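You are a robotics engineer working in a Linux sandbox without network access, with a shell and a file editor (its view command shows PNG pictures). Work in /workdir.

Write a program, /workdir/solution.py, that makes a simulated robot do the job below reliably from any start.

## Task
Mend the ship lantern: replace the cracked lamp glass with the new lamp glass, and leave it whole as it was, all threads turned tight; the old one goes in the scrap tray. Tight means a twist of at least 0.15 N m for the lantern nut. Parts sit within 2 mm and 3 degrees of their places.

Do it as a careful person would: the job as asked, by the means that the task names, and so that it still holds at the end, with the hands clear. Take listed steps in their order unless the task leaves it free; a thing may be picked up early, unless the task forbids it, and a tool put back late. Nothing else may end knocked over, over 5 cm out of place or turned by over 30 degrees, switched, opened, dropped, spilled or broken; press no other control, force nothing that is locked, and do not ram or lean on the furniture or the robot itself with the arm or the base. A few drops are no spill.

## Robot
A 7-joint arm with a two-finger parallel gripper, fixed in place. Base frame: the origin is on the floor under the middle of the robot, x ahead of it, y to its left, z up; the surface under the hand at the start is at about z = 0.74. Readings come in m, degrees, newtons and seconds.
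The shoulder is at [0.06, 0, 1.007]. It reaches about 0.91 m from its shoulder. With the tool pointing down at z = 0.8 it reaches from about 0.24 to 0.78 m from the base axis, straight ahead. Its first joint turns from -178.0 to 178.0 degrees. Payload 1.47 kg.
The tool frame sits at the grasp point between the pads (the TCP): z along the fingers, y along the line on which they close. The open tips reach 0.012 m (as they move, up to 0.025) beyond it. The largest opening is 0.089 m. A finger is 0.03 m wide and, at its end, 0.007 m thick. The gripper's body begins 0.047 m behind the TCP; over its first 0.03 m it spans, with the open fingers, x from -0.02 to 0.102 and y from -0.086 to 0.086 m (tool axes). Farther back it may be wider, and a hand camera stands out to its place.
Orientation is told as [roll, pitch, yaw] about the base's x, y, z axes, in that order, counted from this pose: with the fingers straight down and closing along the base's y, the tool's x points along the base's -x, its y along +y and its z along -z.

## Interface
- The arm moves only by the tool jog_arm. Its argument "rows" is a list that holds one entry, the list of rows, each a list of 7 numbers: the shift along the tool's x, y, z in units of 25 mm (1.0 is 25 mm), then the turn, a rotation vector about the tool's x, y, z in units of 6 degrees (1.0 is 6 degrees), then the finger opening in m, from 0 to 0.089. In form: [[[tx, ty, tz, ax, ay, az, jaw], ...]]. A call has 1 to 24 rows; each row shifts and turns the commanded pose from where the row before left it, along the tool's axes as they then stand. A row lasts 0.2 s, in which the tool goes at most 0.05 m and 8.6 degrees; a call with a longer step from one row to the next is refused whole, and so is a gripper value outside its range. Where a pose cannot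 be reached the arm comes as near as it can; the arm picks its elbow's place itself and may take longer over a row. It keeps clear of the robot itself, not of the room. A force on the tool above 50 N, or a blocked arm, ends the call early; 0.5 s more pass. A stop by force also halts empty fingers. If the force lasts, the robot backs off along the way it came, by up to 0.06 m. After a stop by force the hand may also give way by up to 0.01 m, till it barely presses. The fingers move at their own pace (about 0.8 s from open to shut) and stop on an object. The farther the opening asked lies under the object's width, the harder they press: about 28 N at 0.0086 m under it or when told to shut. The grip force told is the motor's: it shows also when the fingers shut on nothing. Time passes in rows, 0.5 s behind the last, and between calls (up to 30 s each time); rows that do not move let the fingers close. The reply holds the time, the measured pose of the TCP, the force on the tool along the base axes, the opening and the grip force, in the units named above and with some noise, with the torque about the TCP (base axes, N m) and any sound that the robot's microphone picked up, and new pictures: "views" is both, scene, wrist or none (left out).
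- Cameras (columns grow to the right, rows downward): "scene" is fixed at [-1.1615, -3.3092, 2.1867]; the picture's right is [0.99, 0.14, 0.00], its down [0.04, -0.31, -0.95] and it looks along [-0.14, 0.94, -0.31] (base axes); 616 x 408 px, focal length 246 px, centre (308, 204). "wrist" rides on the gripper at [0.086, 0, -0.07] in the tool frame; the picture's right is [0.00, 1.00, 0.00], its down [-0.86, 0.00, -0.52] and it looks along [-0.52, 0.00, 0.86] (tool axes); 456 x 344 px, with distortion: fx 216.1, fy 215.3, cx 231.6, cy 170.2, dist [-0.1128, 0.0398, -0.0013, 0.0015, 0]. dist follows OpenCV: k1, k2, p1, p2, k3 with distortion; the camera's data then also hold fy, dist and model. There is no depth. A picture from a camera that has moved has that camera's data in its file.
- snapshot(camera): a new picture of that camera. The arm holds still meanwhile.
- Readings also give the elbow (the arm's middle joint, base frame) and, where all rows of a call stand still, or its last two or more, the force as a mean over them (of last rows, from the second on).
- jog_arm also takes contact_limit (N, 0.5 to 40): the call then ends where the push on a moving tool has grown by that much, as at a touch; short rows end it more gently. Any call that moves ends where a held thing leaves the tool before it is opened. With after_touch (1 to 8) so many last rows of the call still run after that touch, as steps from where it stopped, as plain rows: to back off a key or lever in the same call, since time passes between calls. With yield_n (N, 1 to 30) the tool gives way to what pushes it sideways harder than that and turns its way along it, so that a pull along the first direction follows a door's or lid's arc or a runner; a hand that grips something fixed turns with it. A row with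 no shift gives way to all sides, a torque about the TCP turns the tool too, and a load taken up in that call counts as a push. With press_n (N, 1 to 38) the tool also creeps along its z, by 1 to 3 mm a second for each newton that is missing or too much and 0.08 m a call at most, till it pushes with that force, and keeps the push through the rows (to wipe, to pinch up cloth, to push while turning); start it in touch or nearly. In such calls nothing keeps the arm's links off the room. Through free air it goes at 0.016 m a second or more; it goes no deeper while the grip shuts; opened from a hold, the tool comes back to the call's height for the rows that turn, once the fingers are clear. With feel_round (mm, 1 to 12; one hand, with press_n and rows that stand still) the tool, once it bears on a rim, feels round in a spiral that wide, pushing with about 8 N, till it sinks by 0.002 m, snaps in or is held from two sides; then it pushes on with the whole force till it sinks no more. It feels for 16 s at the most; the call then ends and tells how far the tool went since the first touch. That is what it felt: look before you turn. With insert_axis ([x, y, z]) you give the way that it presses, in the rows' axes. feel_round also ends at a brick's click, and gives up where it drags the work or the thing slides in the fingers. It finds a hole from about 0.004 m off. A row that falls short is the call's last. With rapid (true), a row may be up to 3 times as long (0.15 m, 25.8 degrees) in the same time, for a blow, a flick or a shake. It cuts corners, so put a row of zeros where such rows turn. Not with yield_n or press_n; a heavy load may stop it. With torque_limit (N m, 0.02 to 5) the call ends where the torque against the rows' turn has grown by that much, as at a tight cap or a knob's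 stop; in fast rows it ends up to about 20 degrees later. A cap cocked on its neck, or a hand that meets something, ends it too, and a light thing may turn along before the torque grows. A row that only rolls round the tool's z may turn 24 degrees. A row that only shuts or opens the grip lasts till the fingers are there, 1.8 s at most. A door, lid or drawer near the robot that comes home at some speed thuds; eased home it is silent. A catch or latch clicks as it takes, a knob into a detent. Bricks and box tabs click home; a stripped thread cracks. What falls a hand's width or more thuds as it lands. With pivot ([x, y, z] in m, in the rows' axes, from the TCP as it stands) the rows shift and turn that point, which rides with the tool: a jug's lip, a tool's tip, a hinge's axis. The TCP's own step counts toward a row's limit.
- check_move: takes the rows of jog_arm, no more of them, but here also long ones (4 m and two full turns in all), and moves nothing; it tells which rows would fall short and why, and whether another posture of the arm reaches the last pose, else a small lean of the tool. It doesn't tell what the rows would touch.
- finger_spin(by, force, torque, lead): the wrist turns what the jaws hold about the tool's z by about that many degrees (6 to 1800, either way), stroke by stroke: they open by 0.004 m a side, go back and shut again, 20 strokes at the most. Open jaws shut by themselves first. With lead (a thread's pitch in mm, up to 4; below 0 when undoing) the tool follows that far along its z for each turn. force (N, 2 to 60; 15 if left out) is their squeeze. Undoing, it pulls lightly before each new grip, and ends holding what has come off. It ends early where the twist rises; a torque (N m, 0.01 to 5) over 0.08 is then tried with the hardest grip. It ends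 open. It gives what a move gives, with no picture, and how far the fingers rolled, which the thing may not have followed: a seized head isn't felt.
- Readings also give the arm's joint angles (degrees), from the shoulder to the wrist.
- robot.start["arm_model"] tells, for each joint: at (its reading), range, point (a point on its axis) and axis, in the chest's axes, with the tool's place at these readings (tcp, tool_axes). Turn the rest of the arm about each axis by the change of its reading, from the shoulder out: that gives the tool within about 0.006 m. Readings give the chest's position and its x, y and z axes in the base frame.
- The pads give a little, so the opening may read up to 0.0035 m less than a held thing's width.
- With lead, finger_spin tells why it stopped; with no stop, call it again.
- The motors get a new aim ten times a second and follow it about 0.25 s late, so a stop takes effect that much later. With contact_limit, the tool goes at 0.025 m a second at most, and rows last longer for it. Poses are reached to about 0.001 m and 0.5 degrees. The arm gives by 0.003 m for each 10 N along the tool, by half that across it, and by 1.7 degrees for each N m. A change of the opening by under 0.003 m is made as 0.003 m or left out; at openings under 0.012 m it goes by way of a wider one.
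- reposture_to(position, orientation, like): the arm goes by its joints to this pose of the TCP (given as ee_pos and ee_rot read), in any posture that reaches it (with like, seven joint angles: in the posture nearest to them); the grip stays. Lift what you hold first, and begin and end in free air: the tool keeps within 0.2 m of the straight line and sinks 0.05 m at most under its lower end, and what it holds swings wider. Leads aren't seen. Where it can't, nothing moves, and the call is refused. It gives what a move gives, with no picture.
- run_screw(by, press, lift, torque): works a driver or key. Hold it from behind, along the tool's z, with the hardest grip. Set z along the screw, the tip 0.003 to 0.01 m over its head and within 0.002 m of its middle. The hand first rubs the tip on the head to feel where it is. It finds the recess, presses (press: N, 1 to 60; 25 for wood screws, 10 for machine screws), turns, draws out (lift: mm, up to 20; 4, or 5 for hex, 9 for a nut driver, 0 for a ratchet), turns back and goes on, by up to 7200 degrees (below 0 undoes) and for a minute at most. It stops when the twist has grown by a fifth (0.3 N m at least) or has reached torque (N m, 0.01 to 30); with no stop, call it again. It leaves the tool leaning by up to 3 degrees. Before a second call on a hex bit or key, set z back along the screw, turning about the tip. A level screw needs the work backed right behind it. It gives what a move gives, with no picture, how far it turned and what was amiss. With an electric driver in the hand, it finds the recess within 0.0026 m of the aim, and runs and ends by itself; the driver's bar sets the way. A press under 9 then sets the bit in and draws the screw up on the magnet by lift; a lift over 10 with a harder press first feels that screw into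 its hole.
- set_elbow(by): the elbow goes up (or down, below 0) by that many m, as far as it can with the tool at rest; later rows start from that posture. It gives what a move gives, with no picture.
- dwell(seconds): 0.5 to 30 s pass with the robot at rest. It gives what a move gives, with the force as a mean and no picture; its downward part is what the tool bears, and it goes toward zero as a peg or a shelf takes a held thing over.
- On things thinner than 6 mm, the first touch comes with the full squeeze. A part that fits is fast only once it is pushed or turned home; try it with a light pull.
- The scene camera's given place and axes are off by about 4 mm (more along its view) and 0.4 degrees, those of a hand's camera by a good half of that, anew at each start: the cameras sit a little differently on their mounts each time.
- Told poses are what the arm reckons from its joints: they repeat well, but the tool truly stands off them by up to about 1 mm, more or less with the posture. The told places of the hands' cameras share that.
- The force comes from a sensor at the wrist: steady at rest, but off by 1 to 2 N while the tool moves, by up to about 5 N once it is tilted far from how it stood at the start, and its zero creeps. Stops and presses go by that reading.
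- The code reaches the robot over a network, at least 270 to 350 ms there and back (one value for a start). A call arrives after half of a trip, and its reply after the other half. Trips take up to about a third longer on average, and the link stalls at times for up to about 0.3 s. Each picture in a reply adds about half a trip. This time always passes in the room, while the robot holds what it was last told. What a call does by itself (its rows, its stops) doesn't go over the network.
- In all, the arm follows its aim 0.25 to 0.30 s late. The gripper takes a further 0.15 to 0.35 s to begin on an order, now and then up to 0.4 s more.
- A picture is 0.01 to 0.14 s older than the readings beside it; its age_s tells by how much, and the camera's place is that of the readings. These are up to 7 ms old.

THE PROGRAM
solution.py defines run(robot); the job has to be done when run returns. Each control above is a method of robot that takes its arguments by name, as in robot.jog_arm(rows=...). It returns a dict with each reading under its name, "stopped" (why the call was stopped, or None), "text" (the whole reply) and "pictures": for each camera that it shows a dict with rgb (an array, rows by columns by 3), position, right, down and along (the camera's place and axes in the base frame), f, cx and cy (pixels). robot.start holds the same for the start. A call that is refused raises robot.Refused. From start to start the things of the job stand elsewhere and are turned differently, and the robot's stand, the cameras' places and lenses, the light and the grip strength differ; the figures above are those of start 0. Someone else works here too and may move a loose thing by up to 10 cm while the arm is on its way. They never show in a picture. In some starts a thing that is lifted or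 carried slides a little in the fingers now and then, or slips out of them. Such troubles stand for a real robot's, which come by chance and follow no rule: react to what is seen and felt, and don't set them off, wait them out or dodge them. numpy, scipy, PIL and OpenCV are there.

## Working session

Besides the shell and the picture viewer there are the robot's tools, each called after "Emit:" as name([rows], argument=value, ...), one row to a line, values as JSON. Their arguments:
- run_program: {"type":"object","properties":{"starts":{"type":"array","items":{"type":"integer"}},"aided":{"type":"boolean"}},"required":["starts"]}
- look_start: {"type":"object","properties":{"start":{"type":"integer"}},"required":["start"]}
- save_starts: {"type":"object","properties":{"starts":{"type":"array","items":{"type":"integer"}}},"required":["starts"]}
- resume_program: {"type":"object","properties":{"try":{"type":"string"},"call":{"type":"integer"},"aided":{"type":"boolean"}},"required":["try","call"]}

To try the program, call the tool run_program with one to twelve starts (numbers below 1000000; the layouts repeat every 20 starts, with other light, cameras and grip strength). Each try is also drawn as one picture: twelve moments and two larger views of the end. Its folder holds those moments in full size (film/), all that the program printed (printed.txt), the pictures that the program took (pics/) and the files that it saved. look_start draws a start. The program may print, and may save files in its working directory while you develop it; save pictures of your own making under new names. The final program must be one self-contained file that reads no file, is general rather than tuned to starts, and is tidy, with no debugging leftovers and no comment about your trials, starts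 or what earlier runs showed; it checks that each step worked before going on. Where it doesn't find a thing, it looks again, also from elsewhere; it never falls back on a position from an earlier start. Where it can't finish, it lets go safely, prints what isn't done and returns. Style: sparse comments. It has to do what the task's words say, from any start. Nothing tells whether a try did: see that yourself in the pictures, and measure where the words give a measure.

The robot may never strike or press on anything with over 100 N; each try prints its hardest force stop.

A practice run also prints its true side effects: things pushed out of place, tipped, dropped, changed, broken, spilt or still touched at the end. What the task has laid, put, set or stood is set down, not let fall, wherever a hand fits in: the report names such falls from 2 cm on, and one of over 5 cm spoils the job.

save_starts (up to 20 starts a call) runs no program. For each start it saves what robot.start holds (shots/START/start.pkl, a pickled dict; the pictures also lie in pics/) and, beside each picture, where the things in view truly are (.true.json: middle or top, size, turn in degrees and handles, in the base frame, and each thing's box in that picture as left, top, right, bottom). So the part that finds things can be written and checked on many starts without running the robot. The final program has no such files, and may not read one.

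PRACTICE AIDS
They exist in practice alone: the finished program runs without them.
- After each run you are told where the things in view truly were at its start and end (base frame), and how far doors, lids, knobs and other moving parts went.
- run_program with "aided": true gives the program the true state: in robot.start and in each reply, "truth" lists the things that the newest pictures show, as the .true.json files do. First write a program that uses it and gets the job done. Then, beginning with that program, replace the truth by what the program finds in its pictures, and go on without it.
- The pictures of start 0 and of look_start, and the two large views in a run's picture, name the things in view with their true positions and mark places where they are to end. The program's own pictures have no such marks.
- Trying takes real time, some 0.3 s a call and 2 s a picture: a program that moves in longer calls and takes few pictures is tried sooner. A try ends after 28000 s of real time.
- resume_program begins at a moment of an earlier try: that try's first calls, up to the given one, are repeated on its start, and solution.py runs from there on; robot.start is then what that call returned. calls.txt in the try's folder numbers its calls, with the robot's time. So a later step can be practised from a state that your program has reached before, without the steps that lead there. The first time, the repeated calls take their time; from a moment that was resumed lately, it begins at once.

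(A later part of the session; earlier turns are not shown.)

View /workdir/runs/028_start209/film.png

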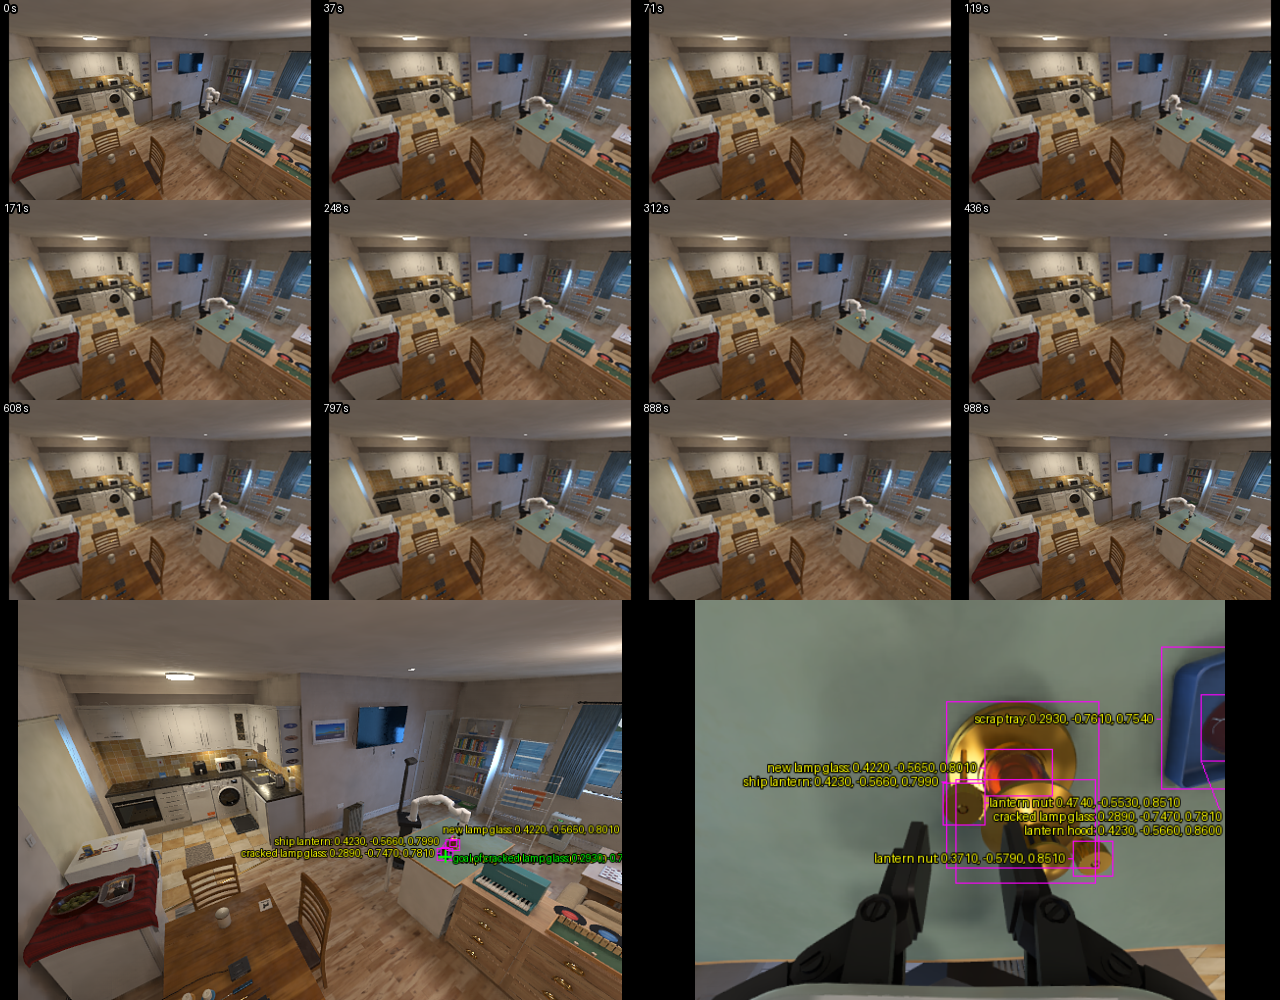

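```bash
cd /workdir; ls runs/026_start209 runs/028_start209; cat runs/026_start209/printed.txt; tail -60 runs/026_start209/calls.txt | cut -c1-220
```

```text
runs/026_start209:
calls.txt
film
film.png
pics
printed.txt
solution.py

runs/028_start209:
calls.txt
film
film.png
pics
printed.txt
solution.py
it slipped out of the fingers; trying again
275 684.9 s jog_arm
276 686.6 s jog_arm
277 688.5 s jog_arm
278 693.1 s jog_arm
279 696.2 s reposture_to
280 697.3 s jog_arm
281 700.7 s jog_arm
282 701.8 s jog_arm
283 707.5 s jog_arm
284 708.6 s jog_arm
285 715.5 s jog_arm
286 716.5 s jog_arm
287 722.3 s jog_arm
288 723.4 s jog_arm
289 729.5 s jog_arm
290 730.6 s jog_arm
291 733.4 s jog_arm
292 734.5 s jog_arm
293 736.6 s jog_arm
294 741.8 s jog_arm
295 742.9 s jog_arm
296 744.2 s jog_arm
297 746.1 s jog_arm
298 747.6 s jog_arm
299 749.5 s jog_arm
300 750.6 s jog_arm
301 754.3 s jog_arm
302 755.4 s jog_arm
303 756.8 s jog_arm
304 758.4 s jog_arm
305 761.0 s jog_arm
306 762.5 s jog_arm
307 763.6 s jog_arm
308 766.3 s jog_arm
309 770.6 s jog_arm
310 775.1 s jog_arm
311 779.6 s jog_arm
312 784.2 s jog_arm
313 788.7 s jog_arm
314 793.2 s jog_arm
315 797.5 s jog_arm
316 802.0 s jog_arm
317 806.5 s jog_arm
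318 810.8 s jog_arm
319 815.1 s jog_arm
320 819.5 s jog_arm
321 820.6 s jog_arm
322 822.0 s jog_arm
323 827.5 s jog_arm
324 830.4 s jog_arm
325 831.6 s jog_arm
326 832.9 s jog_arm
327 834.4 s jog_arm
328 836.1 s jog_arm
329 838.0 s jog_arm
330 841.3 s jog_arm
331 842.4 s jog_arm
332 845.1 s jog_arm
333 846.2 s jog_arm
334 848.4 s jog_arm
```

```bash
cd /workdir && cat src_head.py src_hand.py
```

```text
"""Replace the cracked glass of a ship lantern.

All parts are found by fitting their outlines in the wrist camera's pictures.
Poses are 4x4 matrices in the base frame; a part's origin is the middle of its underside.
"""
from contextlib import suppress
from itertools import product

import cv2
import numpy as np
from scipy.ndimage import gaussian_filter1d
from scipy.spatial import ConvexHull
from scipy.spatial.transform import Rotation

UP = np.array([0.0, 0.0, 1.0])


def frame(position=(0, 0, 0), yaw=0.0, pitch=0.0):
    pose = np.eye(4)
    pose[:3, :3] = Rotation.from_euler("yz", [pitch, yaw], degrees=True).as_matrix()
    pose[:3, 3] = position
    return pose


def nudge(step):
    pose = np.eye(4)
    pose[:3, :3] = Rotation.from_rotvec(step[3:]).as_matrix()
    pose[:3, 3] = step[:3]
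    return pose


def shifted(pose, by):
    return frame(by) @ pose


def place(pose, points):
    return np.asarray(points)[..., :3] @ pose[:3, :3].T + pose[:3, 3]


def inverse(pose):
    return np.linalg.inv(pose)


def heading(vector):
    return np.degrees(np.arctan2(vector[1], vector[0]))


def toward(angle):
    return np.array([np.cos(np.radians(angle)), np.sin(np.radians(angle)), 0.0])


def wrapped(angle, period=360.0):
    return (angle + period / 2) % period - period / 2


def tilt(pose):
    return np.degrees(np.arccos(np.clip(pose[2, 2], -1, 1)))


def apart(a, b):
    return np.linalg.norm(a[:2, 3] - b[:2, 3])


def off_line(point, a, b):
    """The distance on the table from a point to the stretch from a to b."""
    along, off = (b - a)[:2], (point - a)[:2]
    return np.linalg.norm(off - along * np.clip(off @ along / (along @ along + 1e-12), 0, 1))


def rise_to_clear(solid, points, beside):
    """How far a convex solid, widened on all sides, has to rise for all points to lie under it or beside it."""
    faces = ConvexHull(solid).equations
    upward = faces[:, 2] + 1e-9
    rises = (points @ faces[:, :3].T + faces[:, 3] - beside * np.hypot(faces[:, 0], faces[:, 1])) / upward
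    enters, leaves = rises[:, upward > 0].max(axis=1), rises[:, upward < 0].min(axis=1)
    return leaves[leaves > enters].max(initial=-np.inf)


def drum(*profile, x=0.0):
    """Corners of a convex turned solid, from (radius, height) pairs in mm."""
    angle = np.linspace(0, 2 * np.pi, 64, endpoint=False)
    rings = [np.c_[x + r * np.cos(angle), r * np.sin(angle), np.full(64, z)] for r, z in profile]
    return np.concatenate(rings) / 1000


def block(xs, ys, zs):
    return np.array([(x, y, z) for x in xs for y in ys for z in zs]) / 1000


FLIP = np.diag([-1.0, 1.0, -1.0, 1.0])
UPPER_ARM, FOREARM = 0.2978, 0.3512
FOREARM_KINK = 12.75
WRIST_ABOVE_TCP = 0.2467
WRIST_OFFSET = 0.076
ROLL_LIMIT = 161
GIVE = 0.0003


class Trouble(Exception):
    """A step did not work."""


class Slipped(Trouble):
    """The fingers have lost what they held."""


def downward(position, yaw, lean=0.0):
    """A tool pose with the fingers down; a positive lean raises the camera's side."""
    return frame(position, yaw, lean) @ FLIP


def yaw_of(tool):
    return heading(tool[:3, 1]) - 90


class Hand:
    def __init__(self, robot):
        self.robot = robot
        self.reading = robot.start
        self.aim = self.pose
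        self.jaw = min(self.opening, 0.089)
        self.holds = None
        self.shoulder = np.add(self.reading["chest position"], self.reading["arm_model"]["point"][1])

    @property
    def pose(self):
        pose = frame(self.reading["ee_pos"])
        pose[:3, :3] = Rotation.from_euler("xyz", self.reading["ee_rot"], degrees=True).as_matrix()
        return pose @ FLIP

    @property
    def opening(self):
        return self.reading["grip_width"]

    @property
    def twist(self):
        return self.reading["moment"][2]

    def bearing(self, position):
        return heading(position - self.shoulder)

    def wrist_roll(self, tool):
        """The last joint's angle at this pose, with the elbow up."""
        return wrapped(180 + self.bearing(tool[:3, 3] - WRIST_ABOVE_TCP * tool[:3, 2]) - yaw_of(tool))

    def spare_reach(self, tool):
        wrist = tool[:3, 3] - WRIST_ABOVE_TCP * tool[:3, 2] - self.shoulder
        along = wrist @ tool[:3, 2]
        return UPPER_ARM + FOREARM - np.hypot(along, np.linalg.norm(wrist - along * tool[:3, 2]) - WRIST_OFFSET)

    def wrist_bend(self, tool):
        """The angle from the forearm down to the fingers; the wrist flips over where it passes zero."""
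        wrist = tool[:3, 3] - WRIST_ABOVE_TCP * tool[:3, 2] - self.shoulder
        lean = np.arctan2(tool[:3, 2] @ toward(heading(wrist)), -tool[2, 2])
        out, up = np.hypot(*wrist[:2]) - WRIST_OFFSET * np.cos(lean), wrist[2] - WRIST_OFFSET * np.sin(lean)
        span = np.hypot(out, up)
        dip = np.arccos(np.clip((FOREARM ** 2 + span ** 2 - UPPER_ARM ** 2) / (2 * FOREARM * span), -1, 1))
        return 90 - FOREARM_KINK + np.degrees(np.arctan2(up, out) - dip - lean)

    def can_take(self, tool, spare=0.002):
        return (self.spare_reach(tool) >= spare and abs(self.wrist_roll(tool)) <= ROLL_LIMIT
                and self.wrist_bend(tool) > 5)

    def within_reach(self, tool):
        for _ in range(4):
            tool = shifted(tool, toward(self.bearing(tool[:3, 3])) * min(self.spare_reach(tool) - 0.001, 0))
        return tool

    def line(self, start, goal, step=0.01, turn=4.0):
        """Poses from start to goal; the wrist turns the way that its range allows."""
        first, last = yaw_of(start), yaw_of(goal)
        swing = wrapped(self.bearing(goal[:3, 3]) - self.bearing(start[:3, 3]))
        about = swing + self.wrist_roll(start) - self.wrist_roll(goal)
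        yaw = about + wrapped(last - first - about)
        leans = [Rotation.from_matrix((frame(yaw=-y) @ p @ FLIP)[:3, :3]).as_rotvec()
                 for y, p in ((first, start), (last, goal))]
        shift = goal[:3, 3] - start[:3, 3]
        angle = np.hypot(yaw, np.degrees(np.linalg.norm(leans[1] - leans[0])))
        count = int(np.ceil(max(np.linalg.norm(shift) / step, angle / turn, 1e-6)))
        return [frame(start[:3, 3] + shift * t, first + yaw * t)
                @ nudge(np.r_[0, 0, 0, leans[0] + (leans[1] - leans[0]) * t]) @ FLIP
                for t in np.linspace(0, 1, count + 1)]

    def jog(self, rows, views="none", **limits):
        """Run rows of (shift in m, turn in degrees, opening); returns whether the call stopped early."""
        rows = np.array(rows, float)
        # The arm takes shifts in whole tenths of a millimetre.
        rows[:, :3] = np.diff(np.round(np.cumsum(rows[:, :3], axis=0), 4), axis=0, prepend=0)
        scaled = rows / ([0.025] * 3 + [6] * 3 + [1])
        try:
            self.reading = self.robot.jog_arm(rows=[scaled.tolist()], views=views, **limits)
        except self.robot.Refused as refusal:
            raise Trouble(f"a move was refused ({refusal})") from refusal
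        start = self.aim
        for row in rows:
            self.aim = self.aim @ nudge(np.r_[row[:3], np.radians(row[3:6])])
        stopped = bool(self.reading["stopped"])
        if stopped and "contact_limit" in limits:
            way = self.aim[:3, 3] - start[:3, 3]
            share = (self.pose[:3, 3] - start[:3, 3]) @ way / (way @ way + 1e-12)
            self.aim[:3, 3] = start[:3, 3] + way * share
        miss = inverse(self.aim) @ self.pose
        if np.linalg.norm(miss[:3, 3]) > 0.003 or np.degrees(Rotation.from_matrix(miss[:3, :3]).magnitude()) > 1.5:
            self.aim = self.pose
        if self.holds and self.opening < self.holds - 0.005:
            self.holds = None
            raise Slipped("it slipped out of the fingers")
        if stopped and (not limits or "blocked" in self.reading["stopped"]):
            raise Trouble(self.reading["stopped"])
        return stopped

    def follow(self, poses, **limits):
        rows = []
        for before, after in zip([self.aim] + poses, poses):
            step = inverse(before) @ after
            rows.append([*step[:3, 3], *Rotation.from_matrix(step[:3, :3]).as_rotvec(degrees=True), self.jaw])
        return any(self.jog(rows[k:k + 24], **limits) for k in range(0, len(rows), 24))

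    def move(self, goal, step=0.02, **limits):
        return self.follow(self.line(self.aim, goal, step, 8.0)[1:], **limits)

    def move_along(self, corners, step):
        fine = [pose for a, b in zip([self.aim] + corners, corners) for pose in self.line(a, b, step / 4, 2.0)[1:]]
        poses = [self.aim]
        for pose, following in zip(fine, fine[1:]):
            change = inverse(poses[-1]) @ following
            if np.linalg.norm(change[:3, 3]) > step or Rotation.from_matrix(change[:3, :3]).magnitude() > 0.145:
                poses.append(pose)
        self.follow(poses[1:] + fine[-1:])

    def rise(self, by, step=0.01):
        self.move(self.within_reach(shifted(self.aim, UP * by)), step)

    def feel_down(self, goal, beyond, force=2.5, step=0.002):
        """Go down through the goal until something is touched; returns the height left above the goal."""
        end = shifted(goal, -UP * beyond)
        last = np.inf
        for _ in range(10):
            stopped = self.move(end, step, contact_limit=force)
            left = self.pose[2, 3] - goal[2, 3]
            if not stopped and left + beyond > 0.004 + GIVE * force:
                raise Trouble("the arm does not reach down there")
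            if not stopped or left < 0.001 or last - left < 0.0007:
                break
            last = left
        return left

    def roll_rows(self, angle, sink=0.0, rate=24.0):
        count = max(1, int(np.ceil(abs(angle) / rate)))
        return [[0, 0, sink / count, 0, 0, angle / count, self.jaw]] * count

    def jaw_rows(self, opening):
        self.jaw = opening
        return [[0, 0, 0, 0, 0, 0, opening]]

    def roll_to(self, angle):
        if abs(angle - self.wrist_roll(self.aim)) > 1:
            self.jog(self.roll_rows(angle - self.wrist_roll(self.aim)))

    def unwind(self):
        self.jog(self.roll_rows(-self.reading["joint angles"][6]))

    def straighten(self, goal):
        """If the arm has got twisted, go to a goal in free air in the plain posture."""
        joints = self.reading["joint angles"]
        if max(abs(joints[2]), abs(joints[4])) < 70 and joints[5] > 0:
            return
        plain = [self.bearing(goal[:3, 3]), 0, 0, 110, 0, self.wrist_bend(goal), self.wrist_roll(goal)]
        angles = Rotation.from_matrix((goal @ FLIP)[:3, :3]).as_euler("xyz", degrees=True)
        with suppress(self.robot.Refused):
            self.reading = self.robot.reposture_to(position=goal[:3, 3].tolist(), orientation=angles.tolist(),
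                                                   like=np.round(plain, 1).tolist())
            self.aim = self.pose

    def open(self, opening):
        self.holds = None
        if opening != self.jaw:
            self.jog(self.jaw_rows(opening))

    def grip(self, width, squeeze=0.011):
        self.jog(self.jaw_rows(width - squeeze))
        if abs(self.opening - width) > 0.004:
            raise Trouble("the fingers did not close on it")
        self.holds = width

    def rest(self):
        self.reading = self.robot.dwell(seconds=0.5)
        return np.array(self.reading.get("mean force", self.reading["force"]))
```

```bash
cd /workdir && cp solution.py my/breakaway_test.py && printf 'def run(robot):\n    robot.dwell(seconds=0.5)\n' > solution.py && grep -n "def tighten" -A45 src_task.py
```

```text
748:    def tighten(self, nut):
749-        hand = self.hand
750-        for _ in range(8):
751-            hand.move(self.on_nut(nut, yaw_of(hand.aim)))
752-            hand.roll_to(-STROKE / 2)
753-            zero = hand.twist
754-            hand.jog(hand.jaw_rows(0.0))
755-            while hand.wrist_roll(hand.aim) < STROKE / 2 - 50:
756-                angle = min(200, STROKE / 2 - 40 - hand.wrist_roll(hand.aim))
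757-                if not hand.jog(hand.roll_rows(angle, 0, 9), torque_limit=0.1):
758-                    continue
759-                hand.aim = hand.pose
760-                twists = []
761-                for count in range(10):
762-                    hand.jog(hand.roll_rows(3, 0, 1.5))
763-                    twists.append(hand.twist - zero)
764-                    if twists[-1] > 0.27 or (count >= 3 and max(twists) < 0.07):
765-                        break
766-                if max(twists) > TIGHT:
767-                    hand.open(nut.opening)
768-                    return
769-            hand.open(nut.opening)
770-        raise Trouble("the nut did not get tight")
771-
772-    def get_clear(self, part):
773-        hand = self.hand
774-        if not self.held:
775-            hand.open(min(max(hand.opening + 0.014, part.opening), 0.089))
776-        hand.rise(0.02 if self.held else 0.04)
777-        self.stuck_at = None
778-
779-    def next_step(self):
780-        """The step that is due, with the part that it is about."""
781-        if self.stuck_at:
782-            return self.get_clear, self.stuck_at
783-        if self.held:
784-            return self.park, self.held
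785-        if not self.lantern.done:
786-            return self.survey, self.lantern
787-        steps = [(self.retrieve, part) for part in self.parts if part.astray]
788-        if not self.old.done:
789-            steps += [(self.remove_nut, nut) for nut in self.nuts if nut.mounted]
790-            steps += [(self.remove_hood, self.hood)] * self.hood.mounted + [(self.scrap, self.old)]
791-        fittings = [(self.fit_glass, self.new), (self.fit_hood, self.hood)] + [(self.fit_nut, nut) for nut in self.nuts]
792-        steps += [(step, part) for step, part in fittings if not part.done]
793-        return steps[0] if steps else None
```

Emit:
resume_program(try="026_start209", call=334)

```text
start 209: the program ran to its end; ended at 850 s after 1 calls; force stops 0; side effects: none; picture: runs/029_start209/film.png
truly, at the start (base frame, m): ship lantern middle [0.423, -0.567, 0.799], turned -167.0 degrees; new lamp glass middle [0.606, -0.371, 0.777], turned 50.0 degrees; lantern hood middle [0.423, -0.567, 0.86], turned -167.0 degrees; lantern nut middle [0.475, -0.555, 0.851], turned -167.0 degrees; lantern nut middle [0.371, -0.579, 0.851], turned -167.0 degrees; cracked lamp glass middle [0.423, -0.567, 0.801], turned -167.0 degrees; scrap tray top [0.293, -0.761, 0.744], turned -122.0 degrees
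truly, at the end (base frame, m): ship lantern middle [0.423, -0.567, 0.799], turned -167.0 degrees; new lamp glass middle [0.423, -0.566, 0.801], turned 81.0 degrees; lantern hood middle [0.423, -0.566, 0.86], turned -167.0 degrees; lantern nut middle [0.474, -0.554, 0.851], turned 173.0 degrees; lantern nut middle [0.371, -0.579, 0.851], turned 85.0 degrees; cracked lamp glass middle [0.289, -0.747, 0.781], turned 115.0 degrees; scrap tray top [0.293, -0.761, 0.744], turned -122.0 degrees; scrap tray middle [0.293, -0.761, 0.754], turned -122.0 degrees
```

```bash
cd /workdir && cp final.py solution.py; ls runs | tr '\n' ' '; echo; cat src_dev.py; grep -n "TIGHT\|STROKE" src_task.py; ls runs/022_start102; tail -40 runs/022_start102/log.txt | cut -c1-250
```

```text
002_start0 003_start0 004_start0 005_start0 006_start0 007_start0 008_start0 009_start0 010_start0 011_start0 012_start0 013_start0 014_start1 014_start2 014_start3 014_start4 015_start1 015_start10 015_start11 015_start12 015_start13 015_start14 015_start3 015_start5 015_start6 015_start7 015_start8 015_start9 016_start15 016_start16 016_start17 016_start18 016_start19 016_start20 016_start22 016_start24 016_start27 016_start31 016_start34 016_start6 017_start0 017_start1 017_start18 017_start2 017_start3 017_start4 017_start5 017_start9 018_start0 018_start11 018_start12 018_start13 018_start14 018_start17 018_start18 018_start24 018_start3 018_start6 018_start7 018_start9 019_start10 019_start15 019_start18 019_start2 019_start3 019_start4 019_start5 019_start9 020_start18 020_start2 020_start3 020_start4 020_start5 020_start9 021_start0 021_start1 021_start10 021_start15 021_start16 021_start17 021_start19 021_start2 021_start24 021_start5 021_start8 021_start9 022_start102 022_start103 022_start104 022_start105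 022_start106 022_start107 022_start109 022_start111 022_start112 022_start113 022_start114 022_start119 023_start102 023_start104 023_start105 023_start107 023_start109 023_start111 023_start112 023_start116 024_start102 024_start104 024_start105 024_start107 024_start109 024_start111 024_start112 024_start116 025_start102 025_start104 025_start105 025_start107 025_start109 025_start111 025_start112 025_start113 025_start116 025_start119 026_start200 026_start201 026_start202 026_start203 026_start204 026_start205 026_start206 026_start207 026_start208 026_start209 026_start210 026_start211 027_start1003 027_start1006 027_start1011 027_start1017 027_start212 027_start213 027_start214 027_start215 027_start216 027_start217 027_start218 027_start219 028_start209 029_start209 


# ---------------- development wrapper ----------------
import pickle, sys, traceback
LOG = []
def _caller():
    names = []; f = sys._getframe(2)
    while f:
        n = f.f_code.co_name
        if n not in ('jog', 'follow', '<genexpr>', '<listcomp>', 'attempt', 'run', 'call', 'wrapped_method', 'look', '<module>', 'fit', 'move_along', 'work', '_work', '_examine', '_touch', '_check_grip', 'move') and f.f_globals is globals(): names.append(n)
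        f = f.f_back
    return '<'.join(names[:3])
def _p(T): return '(%.4f %.4f %.4f y%.1f t%.1f)' % (*T[:3, 3], heading(T[:3, 0]), tilt(T))
class Spy:
    def __init__(s, robot):
        s.robot = robot; s.start = robot.start; s.Refused = robot.Refused; s.n = 0; s.last = robot.start; s.seen = {}
        LOG.append(dict(tag='start', pics={'wrist': robot.start['pictures']['wrist']}, w=robot.start['grip_width'], pos=robot.start['ee_pos'], rot=robot.start['ee_rot'], truth=robot.start.get('truth')))
        s.truth(robot.start)
    def truth(s, r):
        out = []
        for t in r.get('truth') or []:
            c = t.get('centre') or t.get('top'); key = (t['name'], tuple(c), t['yaw'] if 'nut' not in t['name'] else 0, t.get('tilt'))
            if key not in s.seen: s.seen[key] = 1; out.append('%s%s y%d t%s' % (t['name'].replace('lantern ', '').replace(' lamp glass', ''), c, t['yaw'], t.get('tilt')))
        if out: print('     TRUE', '; '.join(out))
    def __getattr__(s, name):
        def call(**k):
            dropped = name == 'jog_arm' and _maybe_drop(s, k)
            r = getattr(s.robot, name)(**k); s.n += 1; who = _caller()
            if dropped and not r['stopped']: r['stopped'] = 'emulated drop'
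            if 'left the tool' in (r['stopped'] or '') and not dropped: print('REAL SLIP', JOB[0].held and JOB[0].held.name, 'call', s.n)
            if k.get('views') == 'wrist':
                s.last = r
                LOG.append(dict(tag=who, n=s.n, pics=r['pictures'], w=r['grip_width'], pos=r['ee_pos'], rot=r['ee_rot'], truth=r.get('truth')))
                print('%d PIC %d %s %s w%.4f F%s %s' % (s.n, len(LOG) - 1, who, r['ee_pos'], r['grip_width'], r['force'], r['stopped'] or '')); s.truth(r)
            else:
                s.last = r; j = r['joint angles']
                extra = [l for l in r['text'].split('\n') if l.split(':')[0] not in ('time','ee_pos','ee_rot','force','mean force','moment','grip_width','finger_force','joint angles','elbow','chest position','chest axes') and not l.startswith(('joints allow', 'stopped in row'))]
                st = r['stopped'] or ''
                if 'as much as was asked' in st: st = 'TOUCH'
                if 'torque grew' in st: st = 'TORQUE'
                print('%d %.0fs %s %s %s F%s Mz%.2f w%.4f/%.0f J%s %s %s' % (s.n, r['time'], who, r['ee_pos'], r['ee_rot'], r['force'], r['moment'][2], r['grip_width'], r['finger_force'], [round(a) for a in j], st, extra or ''))
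            return r
        return call
_fit = fit
def fit(views, shape, pose, *a, **k):
    p, share = _fit(views, shape, pose, *a, **k)
    d = (p[:3, 3] - pose[:3, 3]) * 1000
    if a[2:] in (((8, 5, 3, 2, 2),), ((8, 6, 4, 3, 2, 2),)): return p, share
    print('     fit %s n%d r%.0f %s d(%.1f %.1f %.1f) share %.2f' % (_caller(), len(views), shape.radius * 1000, _p(p), *d, share), np.round(np.r_[views[0].camera.error[:3] * 1000, np.degrees(views[0].camera.error[3:])], 2) if k.get('camera_slack') else '')
    if LOG: LOG[-1].setdefault('fits', []).append((shape.solids, p, views[0].camera.error.copy()))
    return p, share
UNDO = False
_grip = Repair.check_grip
def _check_grip(self, view):
    before = self.in_hand; _grip(self, view); d = inverse(before) @ self.in_hand
    print('     inhand', np.round(self.in_hand[:3, 3] * 1000, 1), 'tilt %.1f' % tilt(self.in_hand @ FLIP))
    if np.linalg.norm(d[:3, 3]) > 0.0025 or tilt(d) > 2: print('SLID', self.held.name, 'call', self.hand.robot.n, np.round(d[:3, 3] * 1000, 1), round(tilt(d), 1))
Repair.check_grip = _check_grip

JOB = []; DROPS = []
DROP_RATE, MAX_DROPS = 0.0, 4
RNG = np.random.default_rng()
def _maybe_drop(spy, k):
    job = JOB[0]; rows = k['rows'][0]
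    if not (job.held and job.hand.holds) or len(k) > 2 or len(rows) < 4 or len(DROPS) >= MAX_DROPS or job.held.astray: return False
    hits = np.flatnonzero(RNG.random(len(rows)) < DROP_RATE)
    if not len(hits): return False
    n = min(hits[0], 18); rows = [list(r) for r in (rows + [[0] * 6 + rows[-1][6:]] * 6)[:n + 6]]
    for r in rows[n:n + 3]: r[6] = job.held.width + 0.006
    rows[-1][:6] = [0] * 6
    k['rows'] = [rows]; DROPS.append(1); print('DROP', job.held.name, 'call', spy.n + 1)
    return True
_ex = Bench.examine
def _examine(self, part, views, near):
    ok = _ex(self, part, views, near); key = part.name.split()[0]
    if ok: LOG[-1].setdefault('fits', []).append((part.shape.solids, part.pose, self.camera.error.copy())); LOG[-2].setdefault('fits', []).append(LOG[-1]['fits'][-1])
    LOG[-1]['examine'] = dict(nv=len(views), name=part.name, near=near, error=self.camera.error.copy(), table=self.table, state=[(p.pose, p.mounted, p.above_seat) for p in self.parts], me=self.parts.index(part))
    mid = place(part.pose, part.shape.middle) if ok else near
    true = [t for l in LOG[-len(views):] for t in l.get('truth') or [] if key in t['name']]
    t = min(true, key=lambda t: np.linalg.norm(np.array(t['centre']) - mid), default=None)
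    print('EXAM%s pic' % ('' if len(views) == 2 else '4'), len(LOG) - 1, part.name, (np.round(mid, 3), round(tilt(part.pose))) if ok else 'no', 'true', t and (t['centre'], t.get('tilt')))
    return ok
Bench.examine = _examine
_tc = Repair.touch
def _touch(self, point):
    left = _tc(self, point); print('     touch %.1f' % (left * 1000)); return left
Repair.touch = _touch
_wk = Repair.work
def _work(self):
    JOB.append(self)
    if SCENARIO: return SCENARIO(self)
    _wk(self)
    print('JOB DONE at', self.hand.reading['time'])
Repair.work = _work
SCENARIO = None
_run = run
def run(robot):
    out = sys.stdout; sys.stdout = open('log.txt', 'w')
    try:
        _run(Spy(robot))
    except Exception:
        traceback.print_exc(file=sys.stdout)
    finally:
        sys.stdout.close(); sys.stdout = out
        pickle.dump(LOG, open('log.pkl', 'wb'))
        for l in open('log.txt'):
            if l.strip() and not l[0].isdigit() and not l.startswith(('     ', 'EXAM pic')): print(l.rstrip()[:150])
5:STROKE = 315.0
6:TIGHT = 0.2
608:        self.straddle(nut, STROKE / 2)
609:        rise, squeeze = PITCH * STROKE / 360, 0.011
611:            self.stroke(nut, -STROKE, squeeze)
612:            self.swing_back(nut, STROKE)
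616:            self.stroke(nut, -STROKE, 0.011)
623:            self.swing_back(nut, STROKE)
731:            self.straddle(nut, -STROKE / 2)
737:            hand.roll_to(-STROKE / 2)
739:            self.stroke(nut, STROKE, 0.006)
740:            self.swing_back(nut, -STROKE)
752:            hand.roll_to(-STROKE / 2)
755:            while hand.wrist_roll(hand.aim) < STROKE / 2 - 50:
756:                angle = min(200, STROKE / 2 - 40 - hand.wrist_roll(hand.aim))
766:                if max(twists) > TIGHT:
calls.txt
film
film.png
log.pkl
log.txt
pics
printed.txt
solution.py
256 622s feel_down<insert<fit_nut [0.3771, -0.5858, 0.8794] [-0.3, 0.2, 168.6] F[0.5, -0.1, 0.5] Mz0.01 w0.0248/29 J[90, -56, -128, 64, -42, 78, -32] TOUCH 
257 624s open<let_go<insert [0.3771, -0.5858, 0.8793] [-0.3, 0.1, 168.6] F[0.0, -0.1, 0.2] Mz0.00 w0.0379/0 J[90, -56, -128, 64, -42, 78, -32]  
258 624s fit_nut [0.377, -0.586, 0.8812] [-0.3, 0.2, 168.6] F[0.2, 0.1, 0.3] Mz0.00 w0.0379/0 J[90, -56, -127, 64, -42, 78, -32]  
259 626s roll_to<fit_nut [0.3765, -0.587, 0.8812] [-0.2, 0.0, -84.1] F[0.0, 0.0, 0.0] Mz0.00 w0.0379/0 J[86, -62, -114, 63, -55, 83, -135]  
260 631s stroke<fit_nut [0.3771, -0.5864, 0.8802] [0.0, -0.1, -39.0] F[0.0, 0.3, 0.2] Mz0.00 w0.0232/16 J[104, -47, -156, 66, -18, 70, 166]  
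261 635s swing_back<fit_nut [0.377, -0.5863, 0.8803] [0.2, 0.0, -84.2] F[-0.1, 0.2, 0.0] Mz0.00 w0.0344/0 J[85, -64, -111, 63, -58, 85, -134]  
262 639s stroke<fit_nut [0.3768, -0.5862, 0.8798] [-0.1, -0.2, -39.4] F[-0.5, -0.2, 0.4] Mz0.01 w0.0232/17 J[103, -47, -154, 67, -20, 70, 167]  
263 644s swing_back<fit_nut [0.3769, -0.5863, 0.8795] [0.2, -0.1, -83.9] F[-0.2, 0.0, 0.0] Mz0.00 w0.0349/0 J[85, -64, -111, 64, -58, 84, -134]  
264 648s stroke<fit_nut [0.3766, -0.5861, 0.8785] [0.1, -0.1, -39.2] F[-0.8, 0.4, 0.3] Mz0.02 w0.0232/16 J[102, -47, -153, 66, -20, 70, 167]  
265 652s swing_back<fit_nut [0.3768, -0.5869, 0.8784] [0.2, -0.1, -83.8] F[-0.4, 0.3, 0.0] Mz0.00 w0.0349/0 J[85, -65, -110, 63, -59, 85, -134]  
266 657s stroke<fit_nut [0.3772, -0.5867, 0.8777] [0.0, -0.2, -38.9] F[1.6, -0.1, -0.2] Mz-0.01 w0.0232/16 J[102, -47, -153, 66, -20, 70, 167]  
267 661s swing_back<fit_nut [0.3772, -0.5864, 0.8772] [0.1, 0.1, -83.9] F[-0.4, 0.1, 0.1] Mz0.00 w0.0349/0 J[85, -65, -110, 63, -59, 85, -134]  
268 665s stroke<fit_nut [0.377, -0.5866, 0.8769] [0.0, 0.0, -39.2] F[-0.6, -0.4, 0.2] Mz0.03 w0.0232/17 J[103, -47, -155, 66, -20, 70, 167]  
269 670s swing_back<fit_nut [0.3764, -0.5865, 0.8764] [0.1, -0.1, -83.6] F[0.2, 0.2, -0.1] Mz-0.01 w0.0349/0 J[85, -65, -110, 64, -59, 85, -134]  
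270 674s stroke<fit_nut [0.3767, -0.5863, 0.8754] [0.1, -0.1, -38.9] F[-0.1, 0.0, 0.0] Mz-0.02 w0.0232/16 J[103, -47, -154, 67, -20, 70, 167]  
271 678s swing_back<fit_nut [0.3763, -0.5873, 0.8759] [0.2, 0.1, -83.8] F[-0.1, 0.3, -0.2] Mz0.00 w0.0349/0 J[85, -65, -110, 63, -58, 85, -134]  
272 679s tighten<fit_nut [0.3766, -0.5871, 0.8746] [0.1, 0.1, -84.1] F[-0.1, 0.4, -0.2] Mz0.00 w0.0349/0 J[85, -65, -111, 63, -58, 85, -134]  
273 681s tighten<fit_nut [0.3765, -0.5871, 0.8744] [0.1, 0.1, -84.1] F[-0.1, 0.4, 0.0] Mz0.01 w0.0232/28 J[85, -65, -111, 63, -58, 85, -134]  
274 688s tighten<fit_nut [0.3771, -0.5861, 0.8744] [-0.1, 0.0, 75.9] F[0.7, -0.4, 0.1] Mz-0.02 w0.0232/28 J[93, -53, -135, 66, -36, 74, 59]  
275 690s tighten<fit_nut [0.377, -0.5867, 0.8742] [0.0, -0.1, 3.5] F[-0.2, 2.8, 0.0] Mz-0.11 w0.0232/28 J[98, -50, -146, 66, -27, 72, 128] TORQUE 
276 692s tighten<fit_nut [0.377, -0.5867, 0.8742] [0.0, -0.2, 0.8] F[-0.3, 1.3, 1.5] Mz0.16 w0.0232/28 J[98, -50, -146, 66, -27, 72, 130]  
277 694s tighten<fit_nut [0.377, -0.5868, 0.8742] [0.0, -0.2, -1.8] F[0.1, -0.3, 2.0] Mz0.15 w0.0232/28 J[98, -50, -146, 66, -26, 71, 133]  
278 695s tighten<fit_nut [0.377, -0.5868, 0.8742] [0.0, -0.2, -4.9] F[0.0, -0.5, 2.1] Mz0.25 w0.0232/28 J[99, -50, -146, 66, -26, 71, 136]  
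279 696s tighten<fit_nut [0.377, -0.5868, 0.8742] [0.0, -0.3, -7.7] F[0.3, 0.3, 2.6] Mz0.26 w0.0232/27 J[99, -49, -147, 66, -26, 71, 138]  
280 698s tighten<fit_nut [0.377, -0.5869, 0.8742] [-0.1, -0.3, -10.7] F[-0.2, -0.1, 2.7] Mz0.33 w0.0232/28 J[99, -49, -147, 66, -26, 71, 141]  
281 699s open<tighten<fit_nut [0.3767, -0.5872, 0.8737] [-0.1, -0.2, -11.3] F[-1.6, -0.6, 1.5] Mz0.02 w0.0372/0 J[99, -49, -147, 66, -26, 71, 142]  
282 701s rise<fit_nut [0.378, -0.5868, 0.9039] [-0.1, -0.3, -11.3] F[0.2, 0.1, 0.1] Mz0.00 w0.0377/0 J[99, -48, -146, 63, -25, 75, 141]  
283 703s open<sight_lantern<fit_nut [0.3775, -0.587, 0.9032] [-0.1, -0.3, -11.3] F[0.0, 0.4, -0.1] Mz0.00 w0.0888/0 J[99, -48, -146, 63, -25, 75, 141]  
284 708s travel<sight_lantern<fit_nut [0.4113, -0.5465, 0.9144] [0.0, -0.1, 138.7] F[-0.2, 0.1, 0.0] Mz0.00 w0.0888/0 J[90, -53, -122, 68, -43, 80, 4]  
285 PIC 55 sight_lantern<fit_nut [0.4116, -0.5463, 0.9146] w0.0888 F[0.0, 0.1, 0.0] 
     TRUE ship lantern[0.412, -0.546, 0.799] y-131 t0; new[0.413, -0.546, 0.801] y-37 t0; hood[0.413, -0.546, 0.86] y49 t0; nut[0.447, -0.506, 0.851] y69 t0
     fit measure<sight_lantern<fit_nut n1 r66 (0.4111 -0.5474 0.7403 y48.6 t0.0) d(-0.9 -0.9 0.0) share 0.96 
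286 711s roll_to<sight_lantern<fit_nut [0.4123, -0.5462, 0.9142] [-0.1, -0.2, -27.4] F[0.0, 0.2, 0.3] Mz0.00 w0.0888/0 J[103, -43, -148, 70, -22, 73, 161]  
287 PIC 56 sight_lantern<fit_nut [0.4121, -0.5465, 0.9145] w0.0888 F[-0.1, 0.2, 0.1] 
     fit measure<sight_lantern<fit_nut n2 r66 (0.4113 -0.5473 0.7403 y48.8 t0.0) d(0.2 0.1 0.0) share 0.94 
     fit on_seat<fit_nut n2 r12 (0.3765 -0.5871 0.8443 y48.8 t0.0) d(0.1 0.1 -0.0) share 0.94 
     fit on_seat<fit_nut n2 r12 (0.3765 -0.5871 0.8443 y48.8 t0.0) d(0.1 0.1 -3.0) share 0.94 
     fit on_seat<fit_nut n2 r12 (0.3765 -0.5871 0.8443 y48.8 t0.0) d(0.1 0.1 -6.0) share 0.94 
288 714s rise [0.4126, -0.5461, 0.9944] [-0.1, -0.2, -27.1] F[0.1, 0.6, -0.3] Mz0.00 w0.0888/0 J[105, -42, -146, 57, -22, 86, 160]  
JOB DONE at 714.0
```

```bash
cd /workdir && sed -n 690,760p src_task.py; sed -n 793,860p src_task.py; grep -n "def straddle" -A28 src_task.py; grep -n "def on_nut" -A12 src_task.py
```

```text
                self.let_go()
                part.mounted = True
                return
            missed = (hand.pose[:3, 3] - nominal[:3, 3]) * (1, 1, 0)
            chance *= 1 - 0.9 * near[np.linalg.norm(grid - missed, axis=1).argmin()]
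            hand.rise(entry + 0.005 - min(left, entry), 0.004)
            if count % (2 if part.shape is HOOD else 3) == 0:
                hand.move(hand.within_reach(shifted(tool, UP * hover)), 0.008)
                self.check_lantern_and_grip()
        raise Trouble(f"the {part.name} does not go into its place")

    def check_lantern_and_grip(self):
        view = self.look()
        self.check_grip(view)
        if not self.measure(self.lantern, [view]):
            raise Trouble("the lantern is not where it was")

    def fit_glass(self, glass):
        if not glass.mounted:
            self.sight_lantern(both_sides=True)
            self.pick_up(glass)
            self.insert(0.036, 0.006)
            self.hand.rise(0.05)
        if not self.on_seat(glass, self.sight_lantern(both_sides=True)):
            raise Trouble("the new glass is not on its seat")
        glass.done = True

    def fit_hood(self, hood):
        if not hood.mounted:
            self.pick_up(hood)
            self.insert(0.039, 0.019)
            self.hand.rise(0.035)
        if abs(self.touch(self.where(hood)[:3, 3] + UP * HOOD.height)) > 0.002:
            self.new.done = False
            self.pick_up(hood, leans=(0,))
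            raise Trouble("the hood is not down on its seat")
        hood.done = True

    def fit_nut(self, nut):
        hand = self.hand
        if nut.mounted:
            self.straddle(nut, -STROKE / 2)
        else:
            self.sight_lantern(both_sides=True)
            self.pick_up(nut)
            self.insert(0.028, 0.008)
            hand.move(self.on_nut(nut, yaw_of(hand.aim)), 0.004)
            hand.roll_to(-STROKE / 2)
        while nut.above_seat > PITCH:
            self.stroke(nut, STROKE, 0.006)
            self.swing_back(nut, -STROKE)
        nut.above_seat = 0.0
        self.tighten(nut)
        hand.rise(0.03)
        if not self.on_seat(nut, self.sight_lantern(both_sides=True)) or nut.above_seat > 0.002:
            raise Trouble("the nut is not down on the hood")
        nut.done = True

    def tighten(self, nut):
        hand = self.hand
        for _ in range(8):
            hand.move(self.on_nut(nut, yaw_of(hand.aim)))
            hand.roll_to(-STROKE / 2)
            zero = hand.twist
            hand.jog(hand.jaw_rows(0.0))
            while hand.wrist_roll(hand.aim) < STROKE / 2 - 50:
                angle = min(200, STROKE / 2 - 40 - hand.wrist_roll(hand.aim))
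                if not hand.jog(hand.roll_rows(angle, 0, 9), torque_limit=0.1):
                    continue
                hand.aim = hand.pose
                twists = []
        return steps[0] if steps else None

    def note(self, part, trouble):
        """After a trouble the hand gets clear, and the part is looked for before the job goes on."""
        if self.held and isinstance(trouble, Slipped):
            self.held.pose, self.held = self.where(self.held), None
        self.stuck_at, part.astray = part, part is not self.lantern

    def work(self):
        troubles = []
        for _ in range(60):
            due = self.next_step()
            if not due:
                return self.hand.rise(0.08, 0.02)
            step, part = due
            try:
                step(part)
            except Trouble as trouble:
                self.note(part, trouble)
                troubles.append(str(trouble))
                if troubles.count(str(trouble)) > (8 if isinstance(trouble, Slipped) else 4):
                    raise
                print(f"{trouble}; trying again")
        raise Trouble("too much went wrong")

    def give_up(self):
        """Put down what is held and take the hand away."""
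        hand = self.hand
        with suppress(Trouble):
            if self.held:
                self.park(self.held)
        with suppress(Trouble):
            if self.held and hand.holds:
                hand.feel_down(shifted(hand.aim, UP * (self.table - hand.aim[2, 3])), 0)
        with suppress(Trouble):
            hand.open(min(hand.opening + 0.014, 0.089))
            hand.rise(0.06)

    def left_undone(self):
        tasks = [(self.old, "the cracked glass is not in the tray"), (self.new, "the new glass is not fitted"),
                 (self.hood, "the hood is not refitted"), *((nut, "a nut is not tightened") for nut in self.nuts)]
        return [text for part, text in tasks if not part.done]


def run(robot):
    repair = Repair(robot)
    try:
        repair.work()
    except Exception as trouble:
        repair.give_up()
        print(f"stopped because {trouble}", *repair.left_undone(), sep="; ")
579:    def straddle(self, nut, roll):
580-        hand = self.hand
581-        self.sight_lantern()
582-        hand.open(nut.opening)
583-        tool = self.on_nut(nut, hand.bearing(self.where(nut)[:3, 3]) + 180 - roll)
584-        if not hand.can_take(tool, 0.001):
585-            raise Trouble("the nut is out of reach")
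586-        self.travel(shifted(tool, UP * 0.022))
587-        if not self.measure(self.lantern, [self.look()]):
588-            raise Trouble("the lantern is not where it was")
589-        tool = self.on_nut(nut, yaw_of(tool))
590-        hand.move(hand.within_reach(shifted(tool, UP * 0.016)))
591-        if hand.feel_down(tool, 0, 4, 0.004) > 0.002:
592-            raise Trouble("the fingers did not get round the nut")
593-
594-    def stroke(self, nut, angle, squeeze):
595-        """Grip the nut and turn it, clockwise from above for a positive angle."""
596-        hand = self.hand
597-        hand.jog(hand.jaw_rows(nut.width - squeeze) + hand.roll_rows(angle, PITCH * angle / 360))
598-        if abs(hand.opening - nut.width) > 0.003:
599-            raise Trouble("the nut is not between the fingers")
600-        nut.above_seat = np.clip(nut.above_seat - PITCH * angle / 360, 0, THREAD)
601-
602-    def swing_back(self, nut, angle):
603-        self.hand.jog(self.hand.jaw_rows(nut.opening) + self.hand.roll_rows(angle))
604-
605-    def unscrew(self, nut):
606-        """Run the nut up its thread; from the last stroke on, a short pull tells whether it is off."""
607-        hand = self.hand
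576:    def on_nut(self, nut, yaw):
577-        return downward(self.where(nut)[:3, 3] + UP * 0.0305, yaw)
578-
579-    def straddle(self, nut, roll):
580-        hand = self.hand
581-        self.sight_lantern()
582-        hand.open(nut.opening)
583-        tool = self.on_nut(nut, hand.bearing(self.where(nut)[:3, 3]) + 180 - roll)
584-        if not hand.can_take(tool, 0.001):
585-            raise Trouble("the nut is out of reach")
586-        self.travel(shifted(tool, UP * 0.022))
587-        if not self.measure(self.lantern, [self.look()]):
588-            raise Trouble("the lantern is not where it was")
```

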